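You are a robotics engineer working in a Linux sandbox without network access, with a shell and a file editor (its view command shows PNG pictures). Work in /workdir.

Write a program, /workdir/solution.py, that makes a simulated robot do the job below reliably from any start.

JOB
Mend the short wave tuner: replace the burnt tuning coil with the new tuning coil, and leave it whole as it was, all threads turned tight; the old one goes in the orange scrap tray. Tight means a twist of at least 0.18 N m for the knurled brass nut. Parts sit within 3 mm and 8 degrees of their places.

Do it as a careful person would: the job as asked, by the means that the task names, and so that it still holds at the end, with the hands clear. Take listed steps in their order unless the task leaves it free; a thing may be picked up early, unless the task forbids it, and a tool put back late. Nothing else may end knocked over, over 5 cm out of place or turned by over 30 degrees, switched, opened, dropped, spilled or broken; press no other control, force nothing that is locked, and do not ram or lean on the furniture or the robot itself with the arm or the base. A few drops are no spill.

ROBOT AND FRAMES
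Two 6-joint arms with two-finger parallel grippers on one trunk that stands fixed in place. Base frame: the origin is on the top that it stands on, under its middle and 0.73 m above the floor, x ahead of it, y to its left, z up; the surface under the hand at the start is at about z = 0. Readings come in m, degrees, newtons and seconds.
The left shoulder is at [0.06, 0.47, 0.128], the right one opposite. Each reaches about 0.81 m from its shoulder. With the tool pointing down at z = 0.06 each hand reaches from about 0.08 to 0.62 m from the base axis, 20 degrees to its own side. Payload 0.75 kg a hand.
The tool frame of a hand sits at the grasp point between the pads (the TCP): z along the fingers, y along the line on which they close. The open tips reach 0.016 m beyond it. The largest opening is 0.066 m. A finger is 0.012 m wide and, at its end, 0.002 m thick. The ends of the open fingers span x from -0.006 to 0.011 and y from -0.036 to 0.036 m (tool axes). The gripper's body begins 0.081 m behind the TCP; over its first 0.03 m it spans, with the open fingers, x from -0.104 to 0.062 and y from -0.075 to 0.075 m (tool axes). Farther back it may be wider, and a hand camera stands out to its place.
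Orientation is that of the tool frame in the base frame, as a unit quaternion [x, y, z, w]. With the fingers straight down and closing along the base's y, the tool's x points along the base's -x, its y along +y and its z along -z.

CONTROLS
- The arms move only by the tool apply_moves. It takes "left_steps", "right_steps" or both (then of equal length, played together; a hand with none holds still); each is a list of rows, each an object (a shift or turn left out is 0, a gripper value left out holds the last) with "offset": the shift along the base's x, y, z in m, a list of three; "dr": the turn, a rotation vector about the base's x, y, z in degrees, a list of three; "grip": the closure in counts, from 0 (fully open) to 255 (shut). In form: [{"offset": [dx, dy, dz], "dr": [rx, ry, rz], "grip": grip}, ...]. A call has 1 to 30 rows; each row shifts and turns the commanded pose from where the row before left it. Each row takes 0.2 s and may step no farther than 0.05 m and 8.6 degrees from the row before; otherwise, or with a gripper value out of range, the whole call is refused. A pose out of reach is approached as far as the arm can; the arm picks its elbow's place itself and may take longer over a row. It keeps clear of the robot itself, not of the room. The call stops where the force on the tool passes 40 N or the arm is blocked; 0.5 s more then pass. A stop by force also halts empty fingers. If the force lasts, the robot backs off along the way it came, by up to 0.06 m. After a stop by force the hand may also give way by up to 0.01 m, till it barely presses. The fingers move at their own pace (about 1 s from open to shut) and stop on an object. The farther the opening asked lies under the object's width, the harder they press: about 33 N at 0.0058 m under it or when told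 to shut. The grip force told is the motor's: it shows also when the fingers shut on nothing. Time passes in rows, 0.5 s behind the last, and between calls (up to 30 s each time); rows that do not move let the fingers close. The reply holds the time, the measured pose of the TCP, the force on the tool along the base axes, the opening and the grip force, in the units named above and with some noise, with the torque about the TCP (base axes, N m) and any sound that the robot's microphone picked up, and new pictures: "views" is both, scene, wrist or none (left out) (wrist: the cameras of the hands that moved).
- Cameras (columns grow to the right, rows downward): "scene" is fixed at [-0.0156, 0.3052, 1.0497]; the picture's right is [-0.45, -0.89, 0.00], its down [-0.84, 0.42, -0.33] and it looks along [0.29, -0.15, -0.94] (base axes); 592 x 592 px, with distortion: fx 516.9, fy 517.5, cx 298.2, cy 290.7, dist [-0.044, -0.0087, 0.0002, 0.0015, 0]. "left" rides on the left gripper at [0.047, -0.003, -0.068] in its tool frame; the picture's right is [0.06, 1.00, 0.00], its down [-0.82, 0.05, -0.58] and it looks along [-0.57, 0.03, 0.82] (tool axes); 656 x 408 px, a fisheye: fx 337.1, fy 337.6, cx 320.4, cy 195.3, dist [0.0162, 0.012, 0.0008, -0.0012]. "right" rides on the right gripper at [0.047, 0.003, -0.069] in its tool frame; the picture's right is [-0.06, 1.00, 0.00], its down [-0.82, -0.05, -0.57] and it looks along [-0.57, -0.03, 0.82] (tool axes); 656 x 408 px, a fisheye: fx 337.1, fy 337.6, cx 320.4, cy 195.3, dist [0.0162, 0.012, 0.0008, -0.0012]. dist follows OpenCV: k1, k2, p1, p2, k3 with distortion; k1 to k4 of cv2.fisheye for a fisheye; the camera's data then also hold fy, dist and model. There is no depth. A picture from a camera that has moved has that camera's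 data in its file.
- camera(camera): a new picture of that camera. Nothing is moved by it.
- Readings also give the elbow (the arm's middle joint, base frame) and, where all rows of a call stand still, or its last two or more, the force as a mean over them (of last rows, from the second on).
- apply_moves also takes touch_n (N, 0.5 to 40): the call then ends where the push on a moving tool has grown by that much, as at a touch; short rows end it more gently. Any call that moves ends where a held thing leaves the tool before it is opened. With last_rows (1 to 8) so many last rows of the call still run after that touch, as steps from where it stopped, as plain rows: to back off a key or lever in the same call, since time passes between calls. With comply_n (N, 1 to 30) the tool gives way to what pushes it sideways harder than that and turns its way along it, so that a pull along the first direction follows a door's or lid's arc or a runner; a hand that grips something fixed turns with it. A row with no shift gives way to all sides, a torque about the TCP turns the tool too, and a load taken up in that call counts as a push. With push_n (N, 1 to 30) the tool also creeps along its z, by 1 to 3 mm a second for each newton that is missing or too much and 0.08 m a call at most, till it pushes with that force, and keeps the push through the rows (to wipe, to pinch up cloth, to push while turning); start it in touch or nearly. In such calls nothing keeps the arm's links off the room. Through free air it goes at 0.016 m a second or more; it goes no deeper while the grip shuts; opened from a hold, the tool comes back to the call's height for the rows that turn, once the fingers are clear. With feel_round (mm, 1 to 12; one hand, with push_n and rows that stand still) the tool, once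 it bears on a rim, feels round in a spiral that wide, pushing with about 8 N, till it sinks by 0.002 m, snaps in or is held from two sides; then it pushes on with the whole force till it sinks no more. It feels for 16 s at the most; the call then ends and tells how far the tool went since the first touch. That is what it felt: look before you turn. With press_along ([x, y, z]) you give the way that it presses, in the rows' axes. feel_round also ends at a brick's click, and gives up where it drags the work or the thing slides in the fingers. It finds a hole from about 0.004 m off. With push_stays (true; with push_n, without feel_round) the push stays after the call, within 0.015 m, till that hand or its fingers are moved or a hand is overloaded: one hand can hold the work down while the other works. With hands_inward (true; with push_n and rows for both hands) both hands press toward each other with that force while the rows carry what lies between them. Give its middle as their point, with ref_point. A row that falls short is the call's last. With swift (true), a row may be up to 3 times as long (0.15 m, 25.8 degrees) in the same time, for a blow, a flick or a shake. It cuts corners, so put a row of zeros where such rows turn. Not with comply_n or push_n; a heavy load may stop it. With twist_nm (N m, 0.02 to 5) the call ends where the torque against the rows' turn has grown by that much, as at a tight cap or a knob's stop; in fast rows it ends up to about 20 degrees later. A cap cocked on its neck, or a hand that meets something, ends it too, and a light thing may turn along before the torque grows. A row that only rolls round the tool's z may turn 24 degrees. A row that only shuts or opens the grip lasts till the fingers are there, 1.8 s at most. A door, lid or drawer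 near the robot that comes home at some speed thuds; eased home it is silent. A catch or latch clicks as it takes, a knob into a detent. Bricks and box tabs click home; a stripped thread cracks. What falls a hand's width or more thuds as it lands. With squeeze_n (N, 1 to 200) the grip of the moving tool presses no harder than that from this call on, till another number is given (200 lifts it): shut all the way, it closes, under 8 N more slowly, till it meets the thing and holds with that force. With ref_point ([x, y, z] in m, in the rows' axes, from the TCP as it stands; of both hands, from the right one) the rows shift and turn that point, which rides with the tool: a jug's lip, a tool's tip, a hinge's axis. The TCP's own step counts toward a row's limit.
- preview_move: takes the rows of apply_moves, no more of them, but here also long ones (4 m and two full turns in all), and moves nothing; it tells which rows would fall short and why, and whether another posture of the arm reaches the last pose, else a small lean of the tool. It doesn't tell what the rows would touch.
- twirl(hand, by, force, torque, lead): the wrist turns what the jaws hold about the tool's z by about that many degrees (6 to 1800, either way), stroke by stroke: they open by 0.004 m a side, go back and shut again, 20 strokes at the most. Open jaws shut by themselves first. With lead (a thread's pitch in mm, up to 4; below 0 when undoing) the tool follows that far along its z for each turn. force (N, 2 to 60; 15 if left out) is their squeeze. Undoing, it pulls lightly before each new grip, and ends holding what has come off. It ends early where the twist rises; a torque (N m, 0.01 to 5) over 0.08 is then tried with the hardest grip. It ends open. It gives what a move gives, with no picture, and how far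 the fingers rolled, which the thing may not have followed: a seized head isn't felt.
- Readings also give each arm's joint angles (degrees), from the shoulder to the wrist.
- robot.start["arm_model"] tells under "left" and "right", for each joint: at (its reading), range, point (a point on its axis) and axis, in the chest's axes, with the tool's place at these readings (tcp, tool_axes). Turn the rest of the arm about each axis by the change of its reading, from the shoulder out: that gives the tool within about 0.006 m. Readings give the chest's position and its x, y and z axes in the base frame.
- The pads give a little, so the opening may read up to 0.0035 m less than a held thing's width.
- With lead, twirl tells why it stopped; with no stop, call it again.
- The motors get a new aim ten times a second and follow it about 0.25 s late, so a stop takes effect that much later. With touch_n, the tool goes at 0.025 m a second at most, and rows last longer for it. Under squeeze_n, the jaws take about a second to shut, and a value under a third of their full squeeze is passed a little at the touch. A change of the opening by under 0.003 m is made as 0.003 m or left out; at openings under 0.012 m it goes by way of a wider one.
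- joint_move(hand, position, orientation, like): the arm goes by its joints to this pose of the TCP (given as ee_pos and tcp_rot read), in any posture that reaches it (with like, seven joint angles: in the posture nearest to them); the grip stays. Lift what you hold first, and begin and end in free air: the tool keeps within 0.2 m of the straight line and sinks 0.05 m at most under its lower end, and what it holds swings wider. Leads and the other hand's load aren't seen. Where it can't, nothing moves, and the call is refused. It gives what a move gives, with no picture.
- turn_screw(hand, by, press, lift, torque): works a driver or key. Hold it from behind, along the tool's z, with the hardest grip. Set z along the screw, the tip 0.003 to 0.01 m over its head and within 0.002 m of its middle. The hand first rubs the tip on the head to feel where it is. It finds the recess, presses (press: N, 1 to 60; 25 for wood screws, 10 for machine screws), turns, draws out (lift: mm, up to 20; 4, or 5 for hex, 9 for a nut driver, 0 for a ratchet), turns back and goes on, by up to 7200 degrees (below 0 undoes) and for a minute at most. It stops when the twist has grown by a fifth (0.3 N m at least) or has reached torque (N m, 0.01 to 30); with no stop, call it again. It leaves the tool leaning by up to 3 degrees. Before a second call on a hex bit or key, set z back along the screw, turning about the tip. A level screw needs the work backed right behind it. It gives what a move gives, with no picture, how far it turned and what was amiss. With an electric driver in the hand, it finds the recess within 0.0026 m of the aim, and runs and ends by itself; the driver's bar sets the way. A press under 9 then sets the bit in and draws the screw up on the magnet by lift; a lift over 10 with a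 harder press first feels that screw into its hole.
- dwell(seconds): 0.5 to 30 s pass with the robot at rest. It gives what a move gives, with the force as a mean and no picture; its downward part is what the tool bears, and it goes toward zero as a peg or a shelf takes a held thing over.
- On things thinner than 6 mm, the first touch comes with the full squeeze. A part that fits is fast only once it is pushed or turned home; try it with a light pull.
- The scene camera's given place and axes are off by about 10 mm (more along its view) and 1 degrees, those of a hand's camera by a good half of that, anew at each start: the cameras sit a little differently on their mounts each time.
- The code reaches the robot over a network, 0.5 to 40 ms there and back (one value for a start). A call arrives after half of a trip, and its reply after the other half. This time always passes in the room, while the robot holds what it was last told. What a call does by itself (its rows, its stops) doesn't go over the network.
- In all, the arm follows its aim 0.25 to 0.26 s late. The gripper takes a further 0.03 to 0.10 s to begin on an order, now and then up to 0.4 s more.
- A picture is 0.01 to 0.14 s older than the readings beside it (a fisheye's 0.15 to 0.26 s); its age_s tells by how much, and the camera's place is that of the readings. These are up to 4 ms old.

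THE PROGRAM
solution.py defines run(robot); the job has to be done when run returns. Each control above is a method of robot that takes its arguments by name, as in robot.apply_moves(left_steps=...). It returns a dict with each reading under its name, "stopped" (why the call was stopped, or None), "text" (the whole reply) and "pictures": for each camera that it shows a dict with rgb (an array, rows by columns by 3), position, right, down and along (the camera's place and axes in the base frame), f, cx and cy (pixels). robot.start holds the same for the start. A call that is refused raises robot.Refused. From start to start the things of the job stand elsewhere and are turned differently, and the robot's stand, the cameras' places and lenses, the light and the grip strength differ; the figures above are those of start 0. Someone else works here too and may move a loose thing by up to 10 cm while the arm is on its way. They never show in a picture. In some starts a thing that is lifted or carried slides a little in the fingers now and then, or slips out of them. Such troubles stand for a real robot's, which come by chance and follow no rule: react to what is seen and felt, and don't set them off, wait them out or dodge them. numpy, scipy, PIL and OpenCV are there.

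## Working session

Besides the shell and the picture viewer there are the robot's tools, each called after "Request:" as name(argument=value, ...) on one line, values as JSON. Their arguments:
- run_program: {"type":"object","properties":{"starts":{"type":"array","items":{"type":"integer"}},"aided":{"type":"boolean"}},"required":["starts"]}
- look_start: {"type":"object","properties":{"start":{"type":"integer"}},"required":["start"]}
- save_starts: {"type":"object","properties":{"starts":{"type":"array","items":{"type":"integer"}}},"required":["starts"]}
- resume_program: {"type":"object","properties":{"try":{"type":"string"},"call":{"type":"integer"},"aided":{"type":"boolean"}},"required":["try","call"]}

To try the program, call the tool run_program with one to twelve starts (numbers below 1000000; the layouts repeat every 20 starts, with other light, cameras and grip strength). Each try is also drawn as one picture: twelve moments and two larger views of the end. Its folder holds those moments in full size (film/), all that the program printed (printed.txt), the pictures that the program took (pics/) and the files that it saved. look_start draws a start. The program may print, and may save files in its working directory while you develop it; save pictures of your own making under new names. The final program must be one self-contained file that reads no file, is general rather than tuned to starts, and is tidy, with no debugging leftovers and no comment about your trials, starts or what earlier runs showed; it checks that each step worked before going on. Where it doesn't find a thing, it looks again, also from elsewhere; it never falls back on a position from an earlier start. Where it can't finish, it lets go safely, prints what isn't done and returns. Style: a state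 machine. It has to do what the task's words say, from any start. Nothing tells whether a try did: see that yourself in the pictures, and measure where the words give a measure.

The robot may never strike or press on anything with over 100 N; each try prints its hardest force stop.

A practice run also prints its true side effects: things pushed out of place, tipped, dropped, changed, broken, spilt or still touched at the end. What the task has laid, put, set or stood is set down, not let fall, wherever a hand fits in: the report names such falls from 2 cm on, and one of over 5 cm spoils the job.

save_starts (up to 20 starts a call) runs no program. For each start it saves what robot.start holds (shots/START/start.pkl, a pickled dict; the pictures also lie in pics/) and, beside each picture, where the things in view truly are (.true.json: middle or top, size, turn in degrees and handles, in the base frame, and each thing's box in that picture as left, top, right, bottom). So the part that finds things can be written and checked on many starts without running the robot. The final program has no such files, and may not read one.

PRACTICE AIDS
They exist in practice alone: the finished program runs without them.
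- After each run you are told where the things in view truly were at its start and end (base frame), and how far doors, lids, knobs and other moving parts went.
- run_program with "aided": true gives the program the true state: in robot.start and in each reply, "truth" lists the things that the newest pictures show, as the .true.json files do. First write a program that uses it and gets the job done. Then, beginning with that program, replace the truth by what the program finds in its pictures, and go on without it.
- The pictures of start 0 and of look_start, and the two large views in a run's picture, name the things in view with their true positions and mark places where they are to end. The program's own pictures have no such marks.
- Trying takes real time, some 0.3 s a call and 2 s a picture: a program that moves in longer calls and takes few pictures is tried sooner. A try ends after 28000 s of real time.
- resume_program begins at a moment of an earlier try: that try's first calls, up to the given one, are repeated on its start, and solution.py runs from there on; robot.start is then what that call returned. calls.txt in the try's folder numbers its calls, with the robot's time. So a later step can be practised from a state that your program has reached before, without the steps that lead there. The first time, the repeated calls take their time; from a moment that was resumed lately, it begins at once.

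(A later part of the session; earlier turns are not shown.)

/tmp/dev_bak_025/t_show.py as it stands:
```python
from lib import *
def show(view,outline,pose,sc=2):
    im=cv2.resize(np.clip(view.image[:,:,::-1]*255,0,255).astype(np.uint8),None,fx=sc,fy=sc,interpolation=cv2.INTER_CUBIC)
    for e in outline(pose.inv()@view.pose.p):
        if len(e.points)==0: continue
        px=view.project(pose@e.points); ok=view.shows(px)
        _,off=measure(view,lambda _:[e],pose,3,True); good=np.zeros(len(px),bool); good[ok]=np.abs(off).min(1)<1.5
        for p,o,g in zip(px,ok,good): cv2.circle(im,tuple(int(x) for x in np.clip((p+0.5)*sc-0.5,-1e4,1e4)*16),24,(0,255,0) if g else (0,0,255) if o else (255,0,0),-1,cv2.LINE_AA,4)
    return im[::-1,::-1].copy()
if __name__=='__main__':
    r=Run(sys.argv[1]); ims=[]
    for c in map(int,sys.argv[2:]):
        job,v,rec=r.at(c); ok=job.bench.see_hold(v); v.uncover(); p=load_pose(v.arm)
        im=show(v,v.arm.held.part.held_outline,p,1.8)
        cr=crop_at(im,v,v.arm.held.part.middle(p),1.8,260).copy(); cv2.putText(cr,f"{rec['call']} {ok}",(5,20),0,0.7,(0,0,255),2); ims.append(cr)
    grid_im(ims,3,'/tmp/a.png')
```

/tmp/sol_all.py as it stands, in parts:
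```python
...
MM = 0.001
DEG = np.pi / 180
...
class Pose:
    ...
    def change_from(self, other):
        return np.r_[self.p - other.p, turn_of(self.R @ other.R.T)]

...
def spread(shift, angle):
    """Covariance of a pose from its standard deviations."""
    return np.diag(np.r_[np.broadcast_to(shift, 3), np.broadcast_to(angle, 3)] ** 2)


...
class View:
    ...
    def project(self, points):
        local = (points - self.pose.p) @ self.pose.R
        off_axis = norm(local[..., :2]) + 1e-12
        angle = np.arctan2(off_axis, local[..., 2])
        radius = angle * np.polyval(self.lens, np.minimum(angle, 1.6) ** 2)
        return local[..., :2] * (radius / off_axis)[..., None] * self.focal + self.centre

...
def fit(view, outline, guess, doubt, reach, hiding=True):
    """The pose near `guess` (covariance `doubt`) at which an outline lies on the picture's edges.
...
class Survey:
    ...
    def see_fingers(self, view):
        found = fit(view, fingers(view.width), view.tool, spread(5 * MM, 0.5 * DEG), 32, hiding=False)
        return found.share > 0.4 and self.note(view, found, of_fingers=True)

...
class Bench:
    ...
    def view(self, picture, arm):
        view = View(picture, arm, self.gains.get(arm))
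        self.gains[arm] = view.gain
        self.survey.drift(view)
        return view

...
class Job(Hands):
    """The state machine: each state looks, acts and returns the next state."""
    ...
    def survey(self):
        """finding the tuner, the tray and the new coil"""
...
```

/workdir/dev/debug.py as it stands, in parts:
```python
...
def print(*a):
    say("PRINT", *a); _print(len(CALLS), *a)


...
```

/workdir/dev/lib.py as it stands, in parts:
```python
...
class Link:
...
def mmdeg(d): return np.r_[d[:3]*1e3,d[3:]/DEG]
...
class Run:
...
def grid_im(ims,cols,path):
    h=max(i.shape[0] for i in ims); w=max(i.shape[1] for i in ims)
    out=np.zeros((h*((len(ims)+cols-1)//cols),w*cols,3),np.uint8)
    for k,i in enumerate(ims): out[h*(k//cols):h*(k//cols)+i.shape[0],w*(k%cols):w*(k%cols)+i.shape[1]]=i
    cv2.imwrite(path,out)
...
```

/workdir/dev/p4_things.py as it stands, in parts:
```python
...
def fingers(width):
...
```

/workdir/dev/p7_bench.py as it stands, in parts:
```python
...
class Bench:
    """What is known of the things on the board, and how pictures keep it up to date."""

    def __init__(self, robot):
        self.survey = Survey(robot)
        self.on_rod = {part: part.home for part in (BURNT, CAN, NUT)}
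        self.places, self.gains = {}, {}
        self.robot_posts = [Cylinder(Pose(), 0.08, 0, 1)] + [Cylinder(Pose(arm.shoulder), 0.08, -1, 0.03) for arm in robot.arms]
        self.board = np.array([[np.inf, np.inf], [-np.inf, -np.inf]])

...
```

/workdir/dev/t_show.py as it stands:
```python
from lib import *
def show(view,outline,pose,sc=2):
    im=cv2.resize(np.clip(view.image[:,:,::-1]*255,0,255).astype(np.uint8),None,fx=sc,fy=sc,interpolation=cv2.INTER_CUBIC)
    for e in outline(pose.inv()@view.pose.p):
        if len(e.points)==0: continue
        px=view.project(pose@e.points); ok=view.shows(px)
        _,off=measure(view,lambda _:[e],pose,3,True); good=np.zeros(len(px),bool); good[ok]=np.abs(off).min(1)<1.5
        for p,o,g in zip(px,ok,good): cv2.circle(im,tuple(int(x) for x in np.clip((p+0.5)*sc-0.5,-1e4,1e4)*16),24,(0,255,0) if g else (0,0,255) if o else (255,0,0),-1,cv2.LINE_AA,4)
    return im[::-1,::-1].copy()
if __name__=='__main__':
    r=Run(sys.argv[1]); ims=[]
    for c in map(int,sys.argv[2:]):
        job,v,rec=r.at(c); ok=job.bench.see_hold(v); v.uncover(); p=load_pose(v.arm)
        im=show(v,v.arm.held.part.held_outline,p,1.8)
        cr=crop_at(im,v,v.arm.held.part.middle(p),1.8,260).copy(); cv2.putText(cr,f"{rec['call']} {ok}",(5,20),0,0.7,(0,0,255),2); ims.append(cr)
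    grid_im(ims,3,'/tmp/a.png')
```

```bash
cd /workdir/dev; ./L 026_start29 0 135 170 | grep -v "coil stand\|scrap tray"; grep -n "^ *3[5-9]\|^ *4[0-2]" ../runs/026_start29/calls.txt | cut -c1-260 | head -12
```

```text
   0 STATE survey
   0   tuner True 5 119/0.71 rod moved in view [354.  -32.1 -14.1] 
   0   tuner True 1 108/0.68 rod moved in view [-3.9 -2.5 14.5] 
   4   tuner True 1 137/0.81 rod moved in view [ 0.1 -1.2 -0.5] err [10.3  3.2  0. ] tilt 0/0
   7   tuner True 1 111/0.68 rod moved in view [-0.   0.3  0.5] err [9.9 3.7 0. ] tilt 0/0
  10   tuner True 1 112/0.78 rod moved in view [-0.4 -0.   0.1] err [10.   3.3  0. ] tilt 0/0
  14   tuner True 2 172/0.91 rod moved in view [ -2.7 -12.5  -1.2] err [ 4.8 -8.4  0. ] tilt 0/0
  17   tuner True 2 136/0.86 rod moved in view [ 4.5 -9.7 -1.1] err [  8.  -18.3   0. ] tilt 0/0
  20   tuner True 2 94/0.64 rod moved in view [-15.1  14.   -4.9] err [-3.8 -2.   0. ] tilt 0/0
  27   see new coil 126/0.89 [400.1 187.6  26.2]  err [8.3 3.5 0.1] tilt 90/90
  27 STATE take_off_nut
  31   tuner True 2 161/0.92 rod moved in view [10.2 -4.3  0.7] err [ 7.5 -4.5  0. ] tilt 0/0
  31   see nut 58/0.81 [352.7 -44.3 141.2] rod err [ 7.7 -4.4  0.7] tilt 1/0
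  31 plan nut ('right', 0, array([57.1, 33.7, 52.7, -2.2, 95.9, -3.5]))
  35   tuner True 1 142/0.93 rod moved in view [-0.3 -0.6  0.3] err [ 6.9 -4.9  0. ] tilt 0/0
  35   see nut 59/0.82 [352.  -45.  141.1] rod err [ 6.9 -5.1  0.6] tilt 1/0
  38   settle 2 [ 0.5  0.2  0.6  0.1 -0.   0.3]
  39 PRINT Trouble in taking off the nut: the fingers missed the nut
  39 STATE recover
  40 STATE take_off_nut
  45   tuner True 1 161/0.93 rod moved in view [-0.3  0.3  0.2] err [ 6.8 -4.3  0. ] tilt 0/0
  45   see nut 59/0.82 [352.  -44.1 140.6] rod err [ 6.9 -4.   0.1] tilt 1/0
  45 plan nut ('right', 0, array([57.2, 33.5, 53.1, -2.3, 95.7, -3.4]))
  49   tuner True 1 137/0.93 rod moved in view [ 0.2 -0.1  0.2] err [ 6.8 -4.3  0. ] tilt 0/0
  49   see nut 63/0.86 [352.  -44.4 141.6] rod err [ 6.9 -4.4  1.1] tilt 1/0
  51   settle 1 [ 0.5  0.4 -0.9  0.1 -0.3  0. ]
  52 PRINT Trouble in taking off the nut: the fingers missed the nut
  52 STATE recover
  53 STATE take_off_nut
  58   tuner True 1 163/0.94 rod moved in view [0.  0.3 0.1] err [ 7.  -3.8  0. ] tilt 0/0
  58   see nut 62/0.86 [352.2 -43.6 140.7] rod err [ 7.2 -3.5  0.2] tilt 0/0
  58 plan nut ('right', 0, array([57.2, 33.6, 52.9, -2.3, 95.8, 26.6]))
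  62   tuner True 2 124/0.83 rod moved in view [-0.7  4.1  0.2] err [6.3 0.2 0. ] tilt 0/0
  62   see nut 57/0.79 [351.8 -39.5 140.7] rod err [6.7 0.5 0.2] tilt 0/0
  64   settle 1 [ 0.3 -0.4 -0.2 -0.4  0.  -0. ]
  65 PRINT Trouble in taking off the nut: the fingers missed the nut
  65 STATE recover
  66 STATE take_off_nut
  71   tuner True 1 155/0.90 rod moved in view [ 0.5 -4.  -0. ] err [ 6.9 -3.6  0. ] tilt 0/0
  71   see nut 60/0.83 [352.  -43.6 140.7] rod err [ 7.  -3.6  0.2] tilt 1/0
  71 plan nut ('right', 0, array([ 57.2,  33.6,  52.9,  -2.3,  95.8, -33.2]))
  75   tuner True 2 130/0.94 rod moved in view [ 3.2 -5.   0. ] err [10.5 -8.8  0. ] tilt 0/0
  75   see nut 56/0.78 [355.5 -48.5 140.8] rod err [10.5 -8.6  0.3] tilt 0/0
  81   settle 5 [ 0.1  0.7 -1.   0.1  0.2 -0.1]
  82 PRINT Trouble in taking off the nut: the fingers missed the nut
  82 STATE recover
  83 STATE take_off_nut
  88   tuner True 1 163/0.94 rod moved in view [-3.2  4.8  0. ] err [ 7.4 -3.9  0. ] tilt 0/0
  88   see nut 60/0.83 [352.5 -43.6 140.8] rod err [ 7.4 -3.7  0.3] tilt 0/0
  88 plan nut ('right', 0, array([57.2, 33.6, 52.9, -2.2, 95.8, 41.7]))
  92   tuner True 2 112/0.81 rod moved in view [-0.1  6.5  0.2] err [7.2 2.7 0. ] tilt 0/0
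  92   see nut 60/0.83 [352.7 -37.  140.6] rod err [7.6 2.9 0.1] tilt 1/0
  97   settle 4 [-0.7 -0.4  0.7 -0.3  0.4  0.1]
  98 PRINT Trouble in taking off the nut: the fingers missed the nut
  98 STATE recover
  99 STATE take_off_nut
 104   tuner True 1 166/0.96 rod moved in view [ 0.1 -6.7 -0.1] err [ 7.  -3.7  0. ] tilt 0/0
 104   see nut 59/0.82 [352.3 -43.6 140.3] rod err [ 7.3 -3.6 -0.2] tilt 0/0
 104 plan nut ('right', 0, array([ 57.2,  33.6,  52.9,  -2.3,  95.8, -48.3]))
 108   tuner True 2 141/0.97 rod moved in view [ 5.1 -5.7 -0.2] err [12.6 -9.4  0. ] tilt 0/0
 108   see nut 60/0.83 [357.6 -49.3 140.8] rod err [12.6 -9.3  0.3] tilt 1/0
 113   settle 4 [-0.4 -0.1  0.4 -0.2  0.3 -0. ]
 114 PRINT Trouble in taking off the nut: the fingers missed the nut
 114 STATE recover
 115 STATE take_off_nut
 120   tuner True 1 165/0.95 rod moved in view [-5.1  5.7  0. ] err [ 7.8 -3.8  0. ] tilt 0/0
 120   see nut 62/0.86 [353.  -43.5 140.7] rod err [ 7.9 -3.6  0.2] tilt 1/0
 120 plan nut ('right', 0, array([57.1, 33.7, 52.8, -2.1, 95.8, 71.5]))
 124   tuner True 2 113/0.84 rod moved in view [ 3.  10.3  0.2] err [10.7  6.7  0. ] tilt 0/0
 124   see nut 57/0.84 [356.2 -33.3 140.3] rod err [11.1  6.7 -0.2] tilt 1/0
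 124 PRINT Trouble in taking off the nut: the nut is not where it was
 124 STATE recover
 124 STATE take_off_nut
 129   tuner True 1 158/0.92 rod moved in view [ -2.9 -10.3  -0.2] err [ 7.5 -3.2  0. ] tilt 0/0
 129   see nut 61/0.84 [352.9 -43.  139.7] rod err [ 7.9 -2.9 -0.8] tilt 1/0
 129 plan nut ('right', 0, array([ 57.2,  33.9,  52.6,  -2.4,  95.9, -78.3]))
 133   tuner True 2 153/0.96 rod moved in view [ 9.5 -6.3 -0.1] err [17.1 -9.5  0. ] tilt 0/0
 133   see nut 59/0.82 [362.3 -49.5 141.4] rod err [17.3 -9.6  0.9] tilt 1/0
 133 PRINT Trouble in taking off the nut: the nut is not where it was
 133 STATE recover
 133 STATE take_off_nut
35:35 52.6 s camera
36:36 54.1 s apply_moves
37:37 55.2 s apply_moves
38:38 56.4 s apply_moves
39:39 57.5 s apply_moves
40:40 59.0 s apply_moves
41:41 60.3 s apply_moves
42:42 61.4 s apply_moves
```

View /workdir/runs/026_start29/film.png

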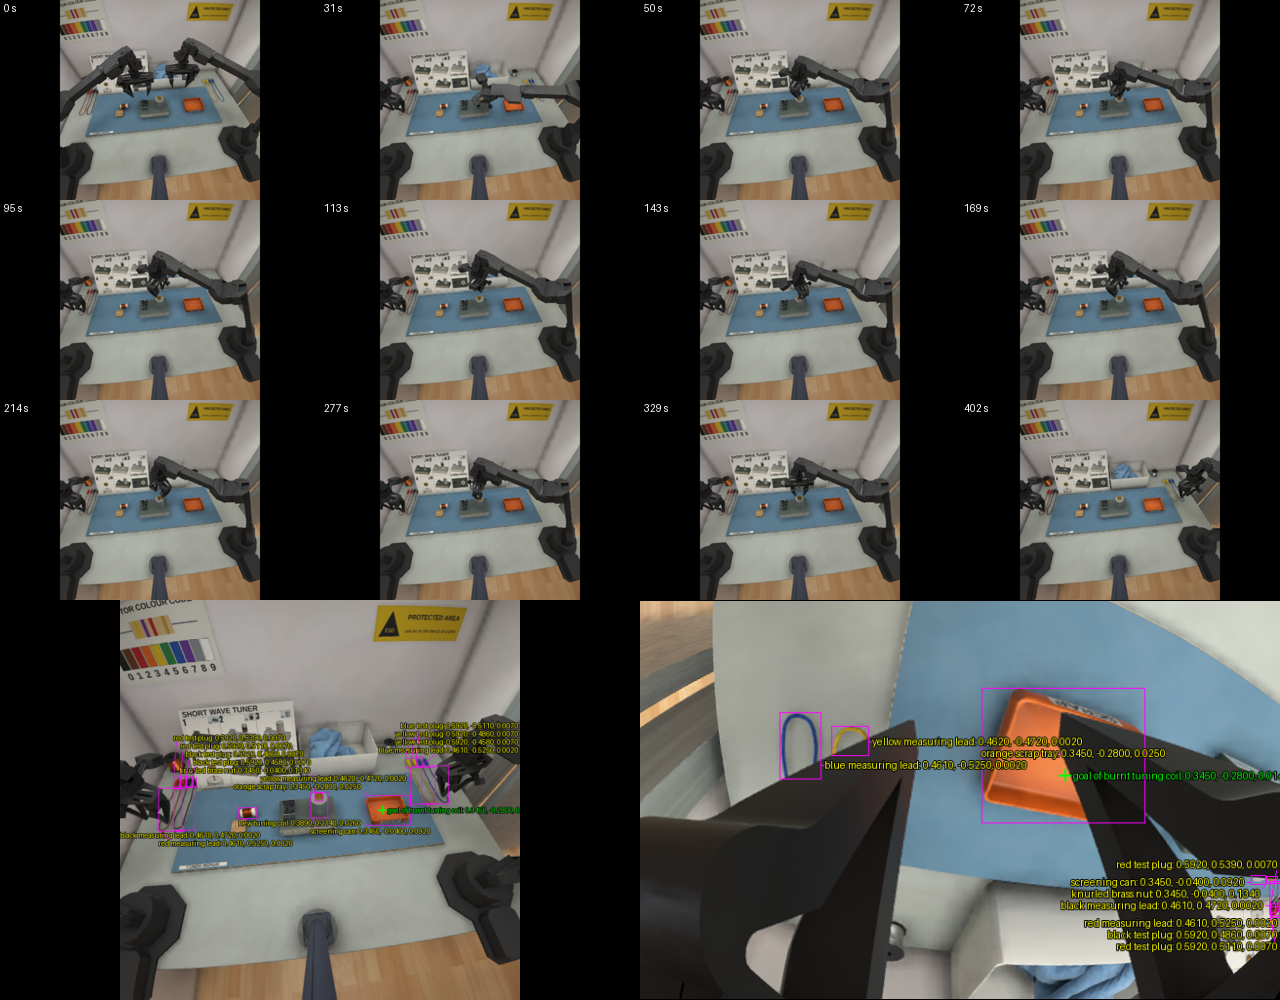

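```bash
cd /workdir/dev; cat > t_fing.py <<'E'
from t_show import *
ims=[]
for run in sys.argv[1:]:
    r=Run(run); st=r.d['start']; job=Job(Link(st)); b=job.bench
    for arm in job.robot.arms:
        v=b.view(st['pictures'][arm.name],arm)
        f=fit(v,fingers(v.width),v.tool,spread(5*MM,0.5*DEG),32,hiding=False)
        im=cv2.resize(np.clip(v.image[:,:,::-1]*255,0,255).astype(np.uint8),None,fx=1.1,fy=1.1)
        for pose,col in ((v.tool,(0,0,255)),(f.pose,(0,255,0))):
            for e in fingers(v.width)(None):
                for p in v.project(pose@e.points): cv2.circle(im,tuple((p*1.1).astype(int)),1,col,-1)
        ims.append(im[::-1,::-1])
        ok=b.survey.see_fingers(v); print(run,arm.name,f.found,round(f.share,2),ok,mmdeg(f.pose.change_from(arm.tool)),'mount',mmdeg(arm.errors[11:]))
grid_im(ims,2,'/tmp/a.png')
E
python3 t_fing.py 026_start29 026_start21
```

```text
026_start29 left 107 0.94 True [-3.29 -2.58  4.75 -0.46 -0.18  0.59] mount [-3.46  2.46  4.61 -0.44  0.14  0.57]
026_start29 right 52 0.46 True [  4.15   4.8  -20.98  -0.    -0.14   1.24] mount [  4.08  -4.77 -19.59  -0.21   0.13   0.91]
026_start21 left 108 0.95 True [-2.29  1.53 -0.12 -0.12 -0.46  0.57] mount [-2.67 -1.32 -0.43 -0.16  0.32  0.52]
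026_start21 right 114 1.0 True [-5.44 -3.72 13.55  0.49 -0.02  0.46] mount [-5.72  4.23 13.39  0.32  0.01  0.36]
```

View /tmp/a.png

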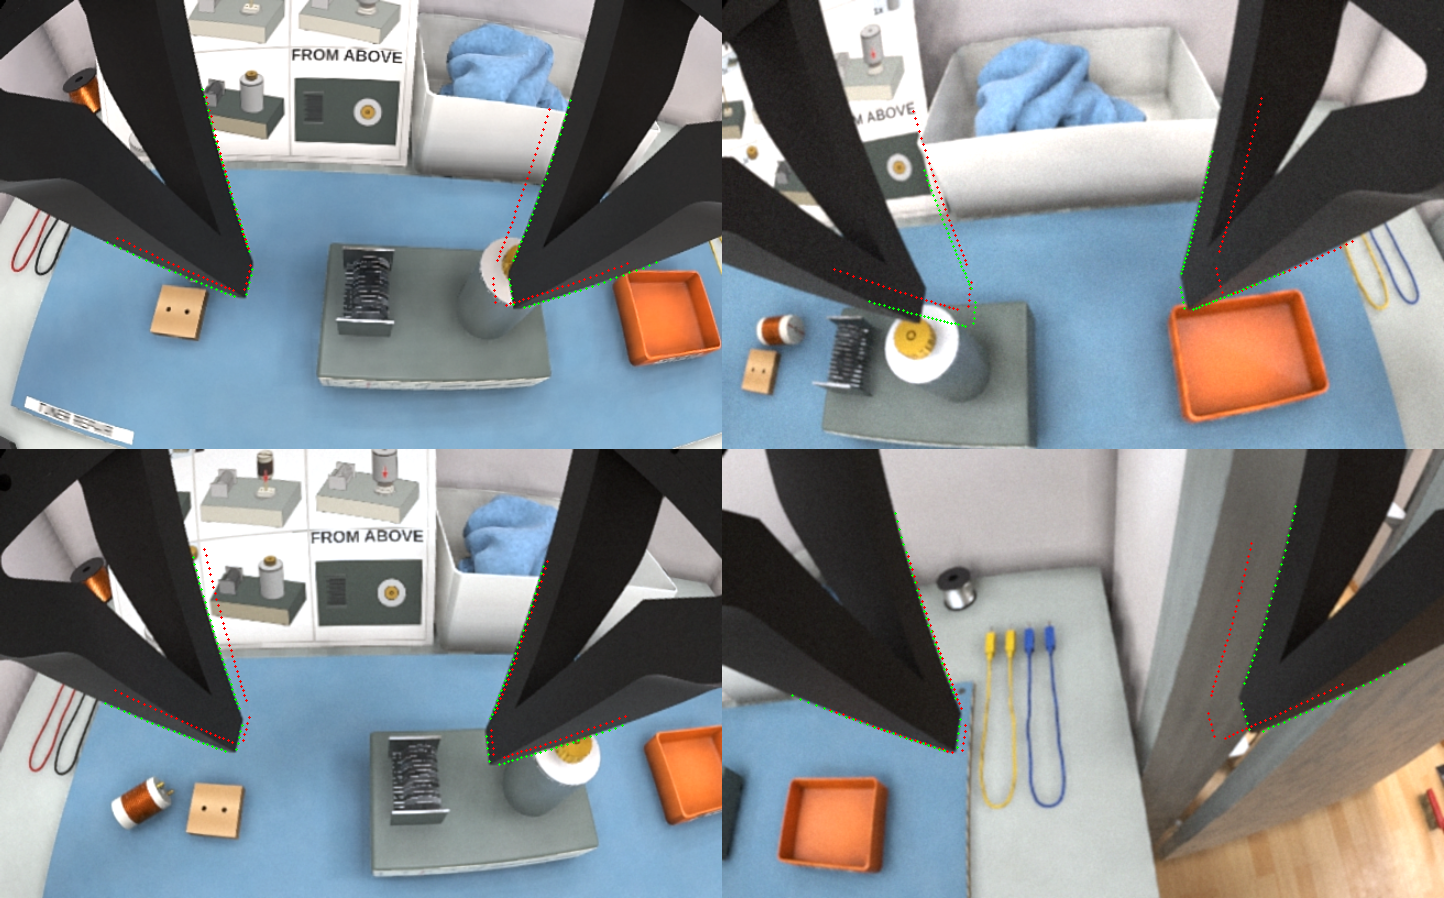

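Request:
save_starts(starts=[100,101,102,103,104,105,106,107,108,109,110,111,112,113,114,115,116,117,118,119])

```text
shots/100: start.pkl, pics/000_scene.true.json, pics/000_right.true.json, pics/000_left.true.json
shots/101: start.pkl, pics/000_scene.true.json, pics/000_right.true.json, pics/000_left.true.json
shots/102: start.pkl, pics/000_scene.true.json, pics/000_right.true.json, pics/000_left.true.json
shots/103: start.pkl, pics/000_scene.true.json, pics/000_right.true.json, pics/000_left.true.json
shots/104: start.pkl, pics/000_scene.true.json, pics/000_right.true.json, pics/000_left.true.json
shots/105: start.pkl, pics/000_scene.true.json, pics/000_right.true.json, pics/000_left.true.json
shots/106: start.pkl, pics/000_scene.true.json, pics/000_right.true.json, pics/000_left.true.json
shots/107: start.pkl, pics/000_scene.true.json, pics/000_right.true.json, pics/000_left.true.json
shots/108: start.pkl, pics/000_scene.true.json, pics/000_right.true.json, pics/000_left.true.json
shots/109: start.pkl, pics/000_scene.true.json, pics/000_right.true.json, pics/000_left.true.json
shots/110: start.pkl, pics/000_scene.true.json, pics/000_right.true.json, pics/000_left.true.json
shots/111: start.pkl, pics/000_scene.true.json, pics/000_right.true.json, pics/000_left.true.json
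shots/112: start.pkl, pics/000_scene.true.json, pics/000_right.true.json, pics/000_left.true.json
shots/113: start.pkl, pics/000_scene.true.json, pics/000_right.true.json, pics/000_left.true.json
shots/114: start.pkl, pics/000_scene.true.json, pics/000_right.true.json, pics/000_left.true.json
shots/115: start.pkl, pics/000_scene.true.json, pics/000_right.true.json, pics/000_left.true.json
shots/116: start.pkl, pics/000_scene.true.json, pics/000_right.true.json, pics/000_left.true.json
shots/117: start.pkl, pics/000_scene.true.json, pics/000_right.true.json, pics/000_left.true.json
shots/118: start.pkl, pics/000_scene.true.json, pics/000_right.true.json, pics/000_left.true.json
shots/119: start.pkl, pics/000_scene.true.json, pics/000_right.true.json, pics/000_left.true.json
```

```bash
cd /workdir/dev; ./L 026_start34 378 520 150 | grep -v "coil stand\|scrap tray\|see burnt\|exert\|see can\|tuner True"
```

```text
 379   see nut 63/0.88 [154.6 141.   13.3]  err [-4.3  1.2 -0.2] tilt 2/0
 379 plan nut ('left', 0, array([ 75.4,  11.4, 118.2,  -1. ,  49.2, -29.5]))
 383   see nut 65/0.90 [154.7 142.   13.3]  err [-4.3  2.1 -0.2] tilt 1/0
 386   settle 2 [ 0.3 -0.4 -0.7  0.   0.2  0.6]
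 387 gripped l w 25.2 up 2.1 tw -0.02 load [-184.6   81.8   13.3]
 390   feel 7.0 True 3 l w 25.2 up -0.8 tw 0.02 load [-184.6   80.1   20.7]
 393   hold True 3 55/0.96 change [-0.6  0.1  1.  -0.  -0.3 -0. ] err [-4.   3.  -0.8] tilt 1/0
 394 !! ['stopped in row 5 (left hand): the held thing left the tool; the commanded pose is now the measured one']
 394 PRINT Trouble in putting the nut on the rod: the nut has left the fingers
 394 STATE recover
 397   reset aim [-0.5 -0.5  0.4  0.2 -0.1 -0.6]
 400   see nut 0/0.00 None  
 403   see nut 0/0.00 None  
 406   see nut 91/0.88 [145.2 109.8   0.4]  err [-4.8  1.6 -0.1] tilt 178/180
 406 STATE lay_on_nut
 409   see nut 90/0.87 [145.7 109.9   0.3]  err [-4.3  1.7 -0.2] tilt 179/180
 409 plan nut None
 409 plan nut None
 409 plan nut ('left', 140, array([ 58.6,  10.3, 132.9,  67.2,  34.8,  63.8]))
 413   see nut 61/0.59 [146.1 110.3   0.3]  err [-3.9  2.3 -0.2] tilt 179/180
 415   settle 1 [ 0.4  0.2  0.4 -1.1  0.7 -0.1]
 416 gripped l w 25.1 up 0.9 tw -0.11 load [-194.5   49.9    0.1]
 421   feel 7.0 True 5 l w 25.1 up -2.4 tw 0.01 load [-193.7   48.9    7.1]
 424   hold True 3 66/0.73 change [ 0.2  0.2  2.1 -0.1  4.  -0. ] err [-4.4  1.7 -1.4] tilt 177/180
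 427   hold True 3 68/0.76 change [-0.2 -0.2 -1.1  0.3 -3.3  0.3] err [-4.9  4.7 -1.2] tilt 87/87
 431   feel -10.8 False 3 l w 25.1 up 5.4 tw -0.05 load [-105.7  128.2   22.6]
 431 lowered -0.0 l w 25.1 up 5.4 tw -0.05 load [-105.7  128.2   22.6]
 434 STATE lay_on_nut
 438   see nut 29/0.56 [228.3 190.   23.8]  err [-6.9  2.4  2. ] tilt 92/90
 441   see nut 72/1.00 [229.9 190.3  22.6]  err [-5.2  2.6  0.7] tilt 91/90
 441 plan nut ('left', 55, array([ 40.9,  -0.3, 144.9,  76.4,  30. ,  30.2]))
 445   see nut 25/0.48 [223.3 180.7  25.3]  err [-5.1  4.   2.5] tilt 83/90
 445 PRINT Trouble in putting the nut on the rod: the nut is not where it was
 445 STATE recover
 445 STATE lay_on_nut
 450   see nut 31/0.60 [223.2 181.7  25.2]  err [-5.5  5.3  2.6] tilt 85/90
 453   see nut 73/1.00 [229.9 190.4  22.6]  err [-5.2  2.7  0.8] tilt 92/90
 453 plan nut ('left', 55, array([ 40.1,   0.1, 144.9,  77.4,  31.1,  28.9]))
 457   see nut 20/0.38 None  
 457 PRINT Trouble in putting the nut on the rod: the nut is not where it was
 457 STATE recover
 457 STATE lay_on_nut
 462   see nut 32/0.62 [228.4 189.8  23.5]  err [-6.9  2.2  1.9] tilt 93/90
 465   see nut 72/1.00 [229.8 189.9  22.6]  err [-5.3  2.2  0.7] tilt 91/90
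 465 plan nut ('left', 55, array([ 40.8,  -0.2, 144.7,  76.3,  30.2,  30.6]))
 469   see nut 26/0.50 [223.4 180.9  25.3]  err [-5.1  4.3  2.5] tilt 83/90
 469 PRINT Trouble in putting the nut on the rod: the nut is not where it was
 469 STATE recover
 469 STATE lay_on_nut
 474   see nut 41/0.82 [224.1 183.7  26. ]  err [-4.7  7.3  3.6] tilt 86/90
 477   see nut 73/1.00 [230.2 190.6  22.6]  err [-4.8  2.9  0.8] tilt 92/90
 477 plan nut ('left', 55, array([ 40.5,  -0.2, 145.1,  77.4,  30.3,  30. ]))
 481   see nut 24/0.46 [223.3 180.8  26. ]  err [-5.1  4.1  3. ] tilt 81/90
 481 PRINT Trouble in putting the nut on the rod: the nut is not where it was
 481 STATE recover
 481 STATE lay_on_nut
 486   see nut 39/0.75 [223.9 183.2  26.3]  err [-4.8  6.7  3.1] tilt 79/90
 489   see nut 72/1.00 [230.3 190.8  22.6]  err [-4.9  3.1  0.9] tilt 93/90
 489 plan nut ('left', -62, array([  44.6,   -3. ,  144.1,   65.1,   24.7, -134.6]))
 493   see nut 71/0.99 [230.5 191.2  22.6]  err [-4.7  3.5  0.7] tilt 91/90
 496   settle 2 [-0.1 -0.4 -0.  -1.   0.8  0. ]
 497 gripped l w 25.3 up 0.7 tw -0.00 load [-108.3  129.2   22.9]
 501   feel 7.0 True 4 l w 25.3 up -2.2 tw 0.01 load [-105.8  128.7   30.1]
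 504   hold True 3 56/0.97 change [ 0.6  0.1  0.7  0.1 -0.6  0.3] err [-4.9  3.1  0.2] tilt 91/90
 507   hold True 3 54/0.93 change [ 0.   0.  -0.1  0.1 -0.2  0.2] err [-3.8  5.5 -0.3] tilt 1/1
 511   hold True 3 57/0.98 change [ 0.1  0.  -0.1  0.  -0.1  0.1] err [-3.7  5.6  1.1] tilt 0/1
 517   settle 5 [-0.1  0.3  0.4 -0.3  0.4  0.4]
```

```bash
cd /workdir; wc -l dev/p*.py; cat dev/build.sh
```

```text
  118 dev/p1_geometry.py
  315 dev/p2_arm.py
  270 dev/p3_vision.py
  301 dev/p4_things.py
   92 dev/p5_survey.py
   92 dev/p6_room.py
  242 dev/p7_bench.py
  337 dev/p8_hands.py
  345 dev/p9_job.py
   13 dev/plot.py
 2125 total
#!/bin/bash
# usage: build.sh [extra files]; concatenates the parts into solution.py
cd /workdir
cat dev/p[0-9]*.py "$@" > solution.py
python3 -c "import ast;ast.parse(open('solution.py').read())" && wc -l solution.py
```

```bash
cd /workdir; cat dev/p5_survey.py
```

```text
# ---------------------------------------------------------------- calibration

PICTURE_NOISE = spread(0.2 * MM, 0.06 * DEG)


class Survey:
    """A Kalman filter for where the tuner stands and how far the arms' readings are off."""

    def __init__(self, robot):
        self.robot = robot
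        self.tuner, self.knows_tuner = Pose(), False
        self.covariance = np.diag(np.r_[ERROR_SIZES, ERROR_SIZES, 0, 0, 0] ** 2)
        self.last_posture = {arm: arm.q for arm in robot.arms}

    def own(self, arm):
        first = len(ERROR_SIZES) * self.robot.arms.index(arm)
        return np.arange(first, first + len(ERROR_SIZES))

    def loosen(self, shift=3 * MM, angle=2 * DEG):
        """Allows for the tuner having been moved."""
        self.covariance[-3:, -3:] += np.diag([shift, shift, angle]) ** 2

    def slopes(self, view, point, of_fingers=False):
        """How the unknowns move a sighted pose away from where it is expected."""
        rows = np.zeros((6, len(self.covariance)))
        rows[:, self.own(view.arm)] = view.arm.sensitivity(view.q, point)
        if of_fingers:
            rows[:, self.own(view.arm)[:-6]] = 0
        else:
            rows[[0, 1, 5], [-3, -2, -1]] = -1
        return rows

    def note(self, view, found, of_fingers=False):
        """Takes in one sighting, unless it is far from all that is known."""
        to_camera = lever(found.pose.p - view.pose.p)
        noise = np.linalg.inv(found.information / 3 + np.eye(6)) + to_camera @ PICTURE_NOISE @ to_camera.T
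        relative, taken = view.pose.inv() @ found.pose, np.zeros(len(self.covariance))
        for attempt in range(3):
            seen = view.pose @ relative
            rows = self.slopes(view, seen.p, of_fingers)
            miss = (view.tool if of_fingers else self.tuner).change_from(seen) + rows @ taken
            weight = np.linalg.inv(rows @ self.covariance @ rows.T + noise)
            if attempt == 0 and miss @ weight @ miss > 60:
                return False
            gain = self.covariance @ rows.T @ weight
            step, taken = gain @ miss - taken, gain @ miss
            for arm in self.robot.arms:
                arm.errors = arm.errors + step[self.own(arm)]
            self.tuner = self.tuner.moved(np.r_[step[-3:-1], 0, 0, 0, step[-1]])
            view.place()
        self.covariance -= gain @ rows @ self.covariance
        self.covariance = (self.covariance + self.covariance.T) / 2
        return True

    def see_fingers(self, view):
        found = fit(view, fingers(view.width), view.tool, spread(5 * MM, 0.5 * DEG), 32, hiding=False)
        return found.share > 0.4 and self.note(view, found, of_fingers=True)

    def doubt(self, view, point):
        """Covariance of the tuner's pose, at `point`, as this view's camera would see it."""
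        rows = self.slopes(view, point)
        rows[:, -3:] = lever(point - self.tuner.p) @ rows[:, -3:]
        return rows @ self.covariance @ rows.T

    def drift(self, view):
        """Allows for the readings' errors changing a little with the posture."""
        drifting = self.own(view.arm)[:9]
        travel = min(norm(view.q - self.last_posture[view.arm]), 2.0)
        self.covariance[drifting, drifting] += travel * (0.03 * ERROR_SIZES[:9]) ** 2
        self.last_posture[view.arm] = view.q

    def see_tuner(self, view, outline):
        """Fits the tuner's outline near its known place and takes in the result."""
        doubt = 4 * self.doubt(view, self.tuner.p) + spread(1 * MM, 0.4 * DEG)
        found = fit(view, outline, self.tuner, doubt, view.reach(self.tuner.p + Z * DECK, doubt))
        return found.found >= 25 and found.share > 0.45 and self.note(view, found)

    def find_tuner(self, view, outline):
        """Searches the whole view for the tuner and takes it to stand where it shows."""
        guesses = [guess for pixel in patches(view, TUNER)[:3] for guess in TUNER.rests(view, pixel, 0.0)]
        if self.knows_tuner:
            guesses = [guess for guess in guesses if guess.R[:, 0] @ self.tuner.R[:, 0] > 0.3]
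        if not guesses:
            return False
        found = search(view, TUNER, outline, guesses, 4 * self.doubt(view, guesses[0].p) + TUNER.doubt)
        if found.found < 70 or found.share < 0.5:
            return False
        self.tuner, self.knows_tuner = upright(found.pose.p * [1, 1, 0], heading(found.pose.R[:, 0])), True
        self.loosen(0.05, 20 * DEG)
        return self.note(view, found)
```

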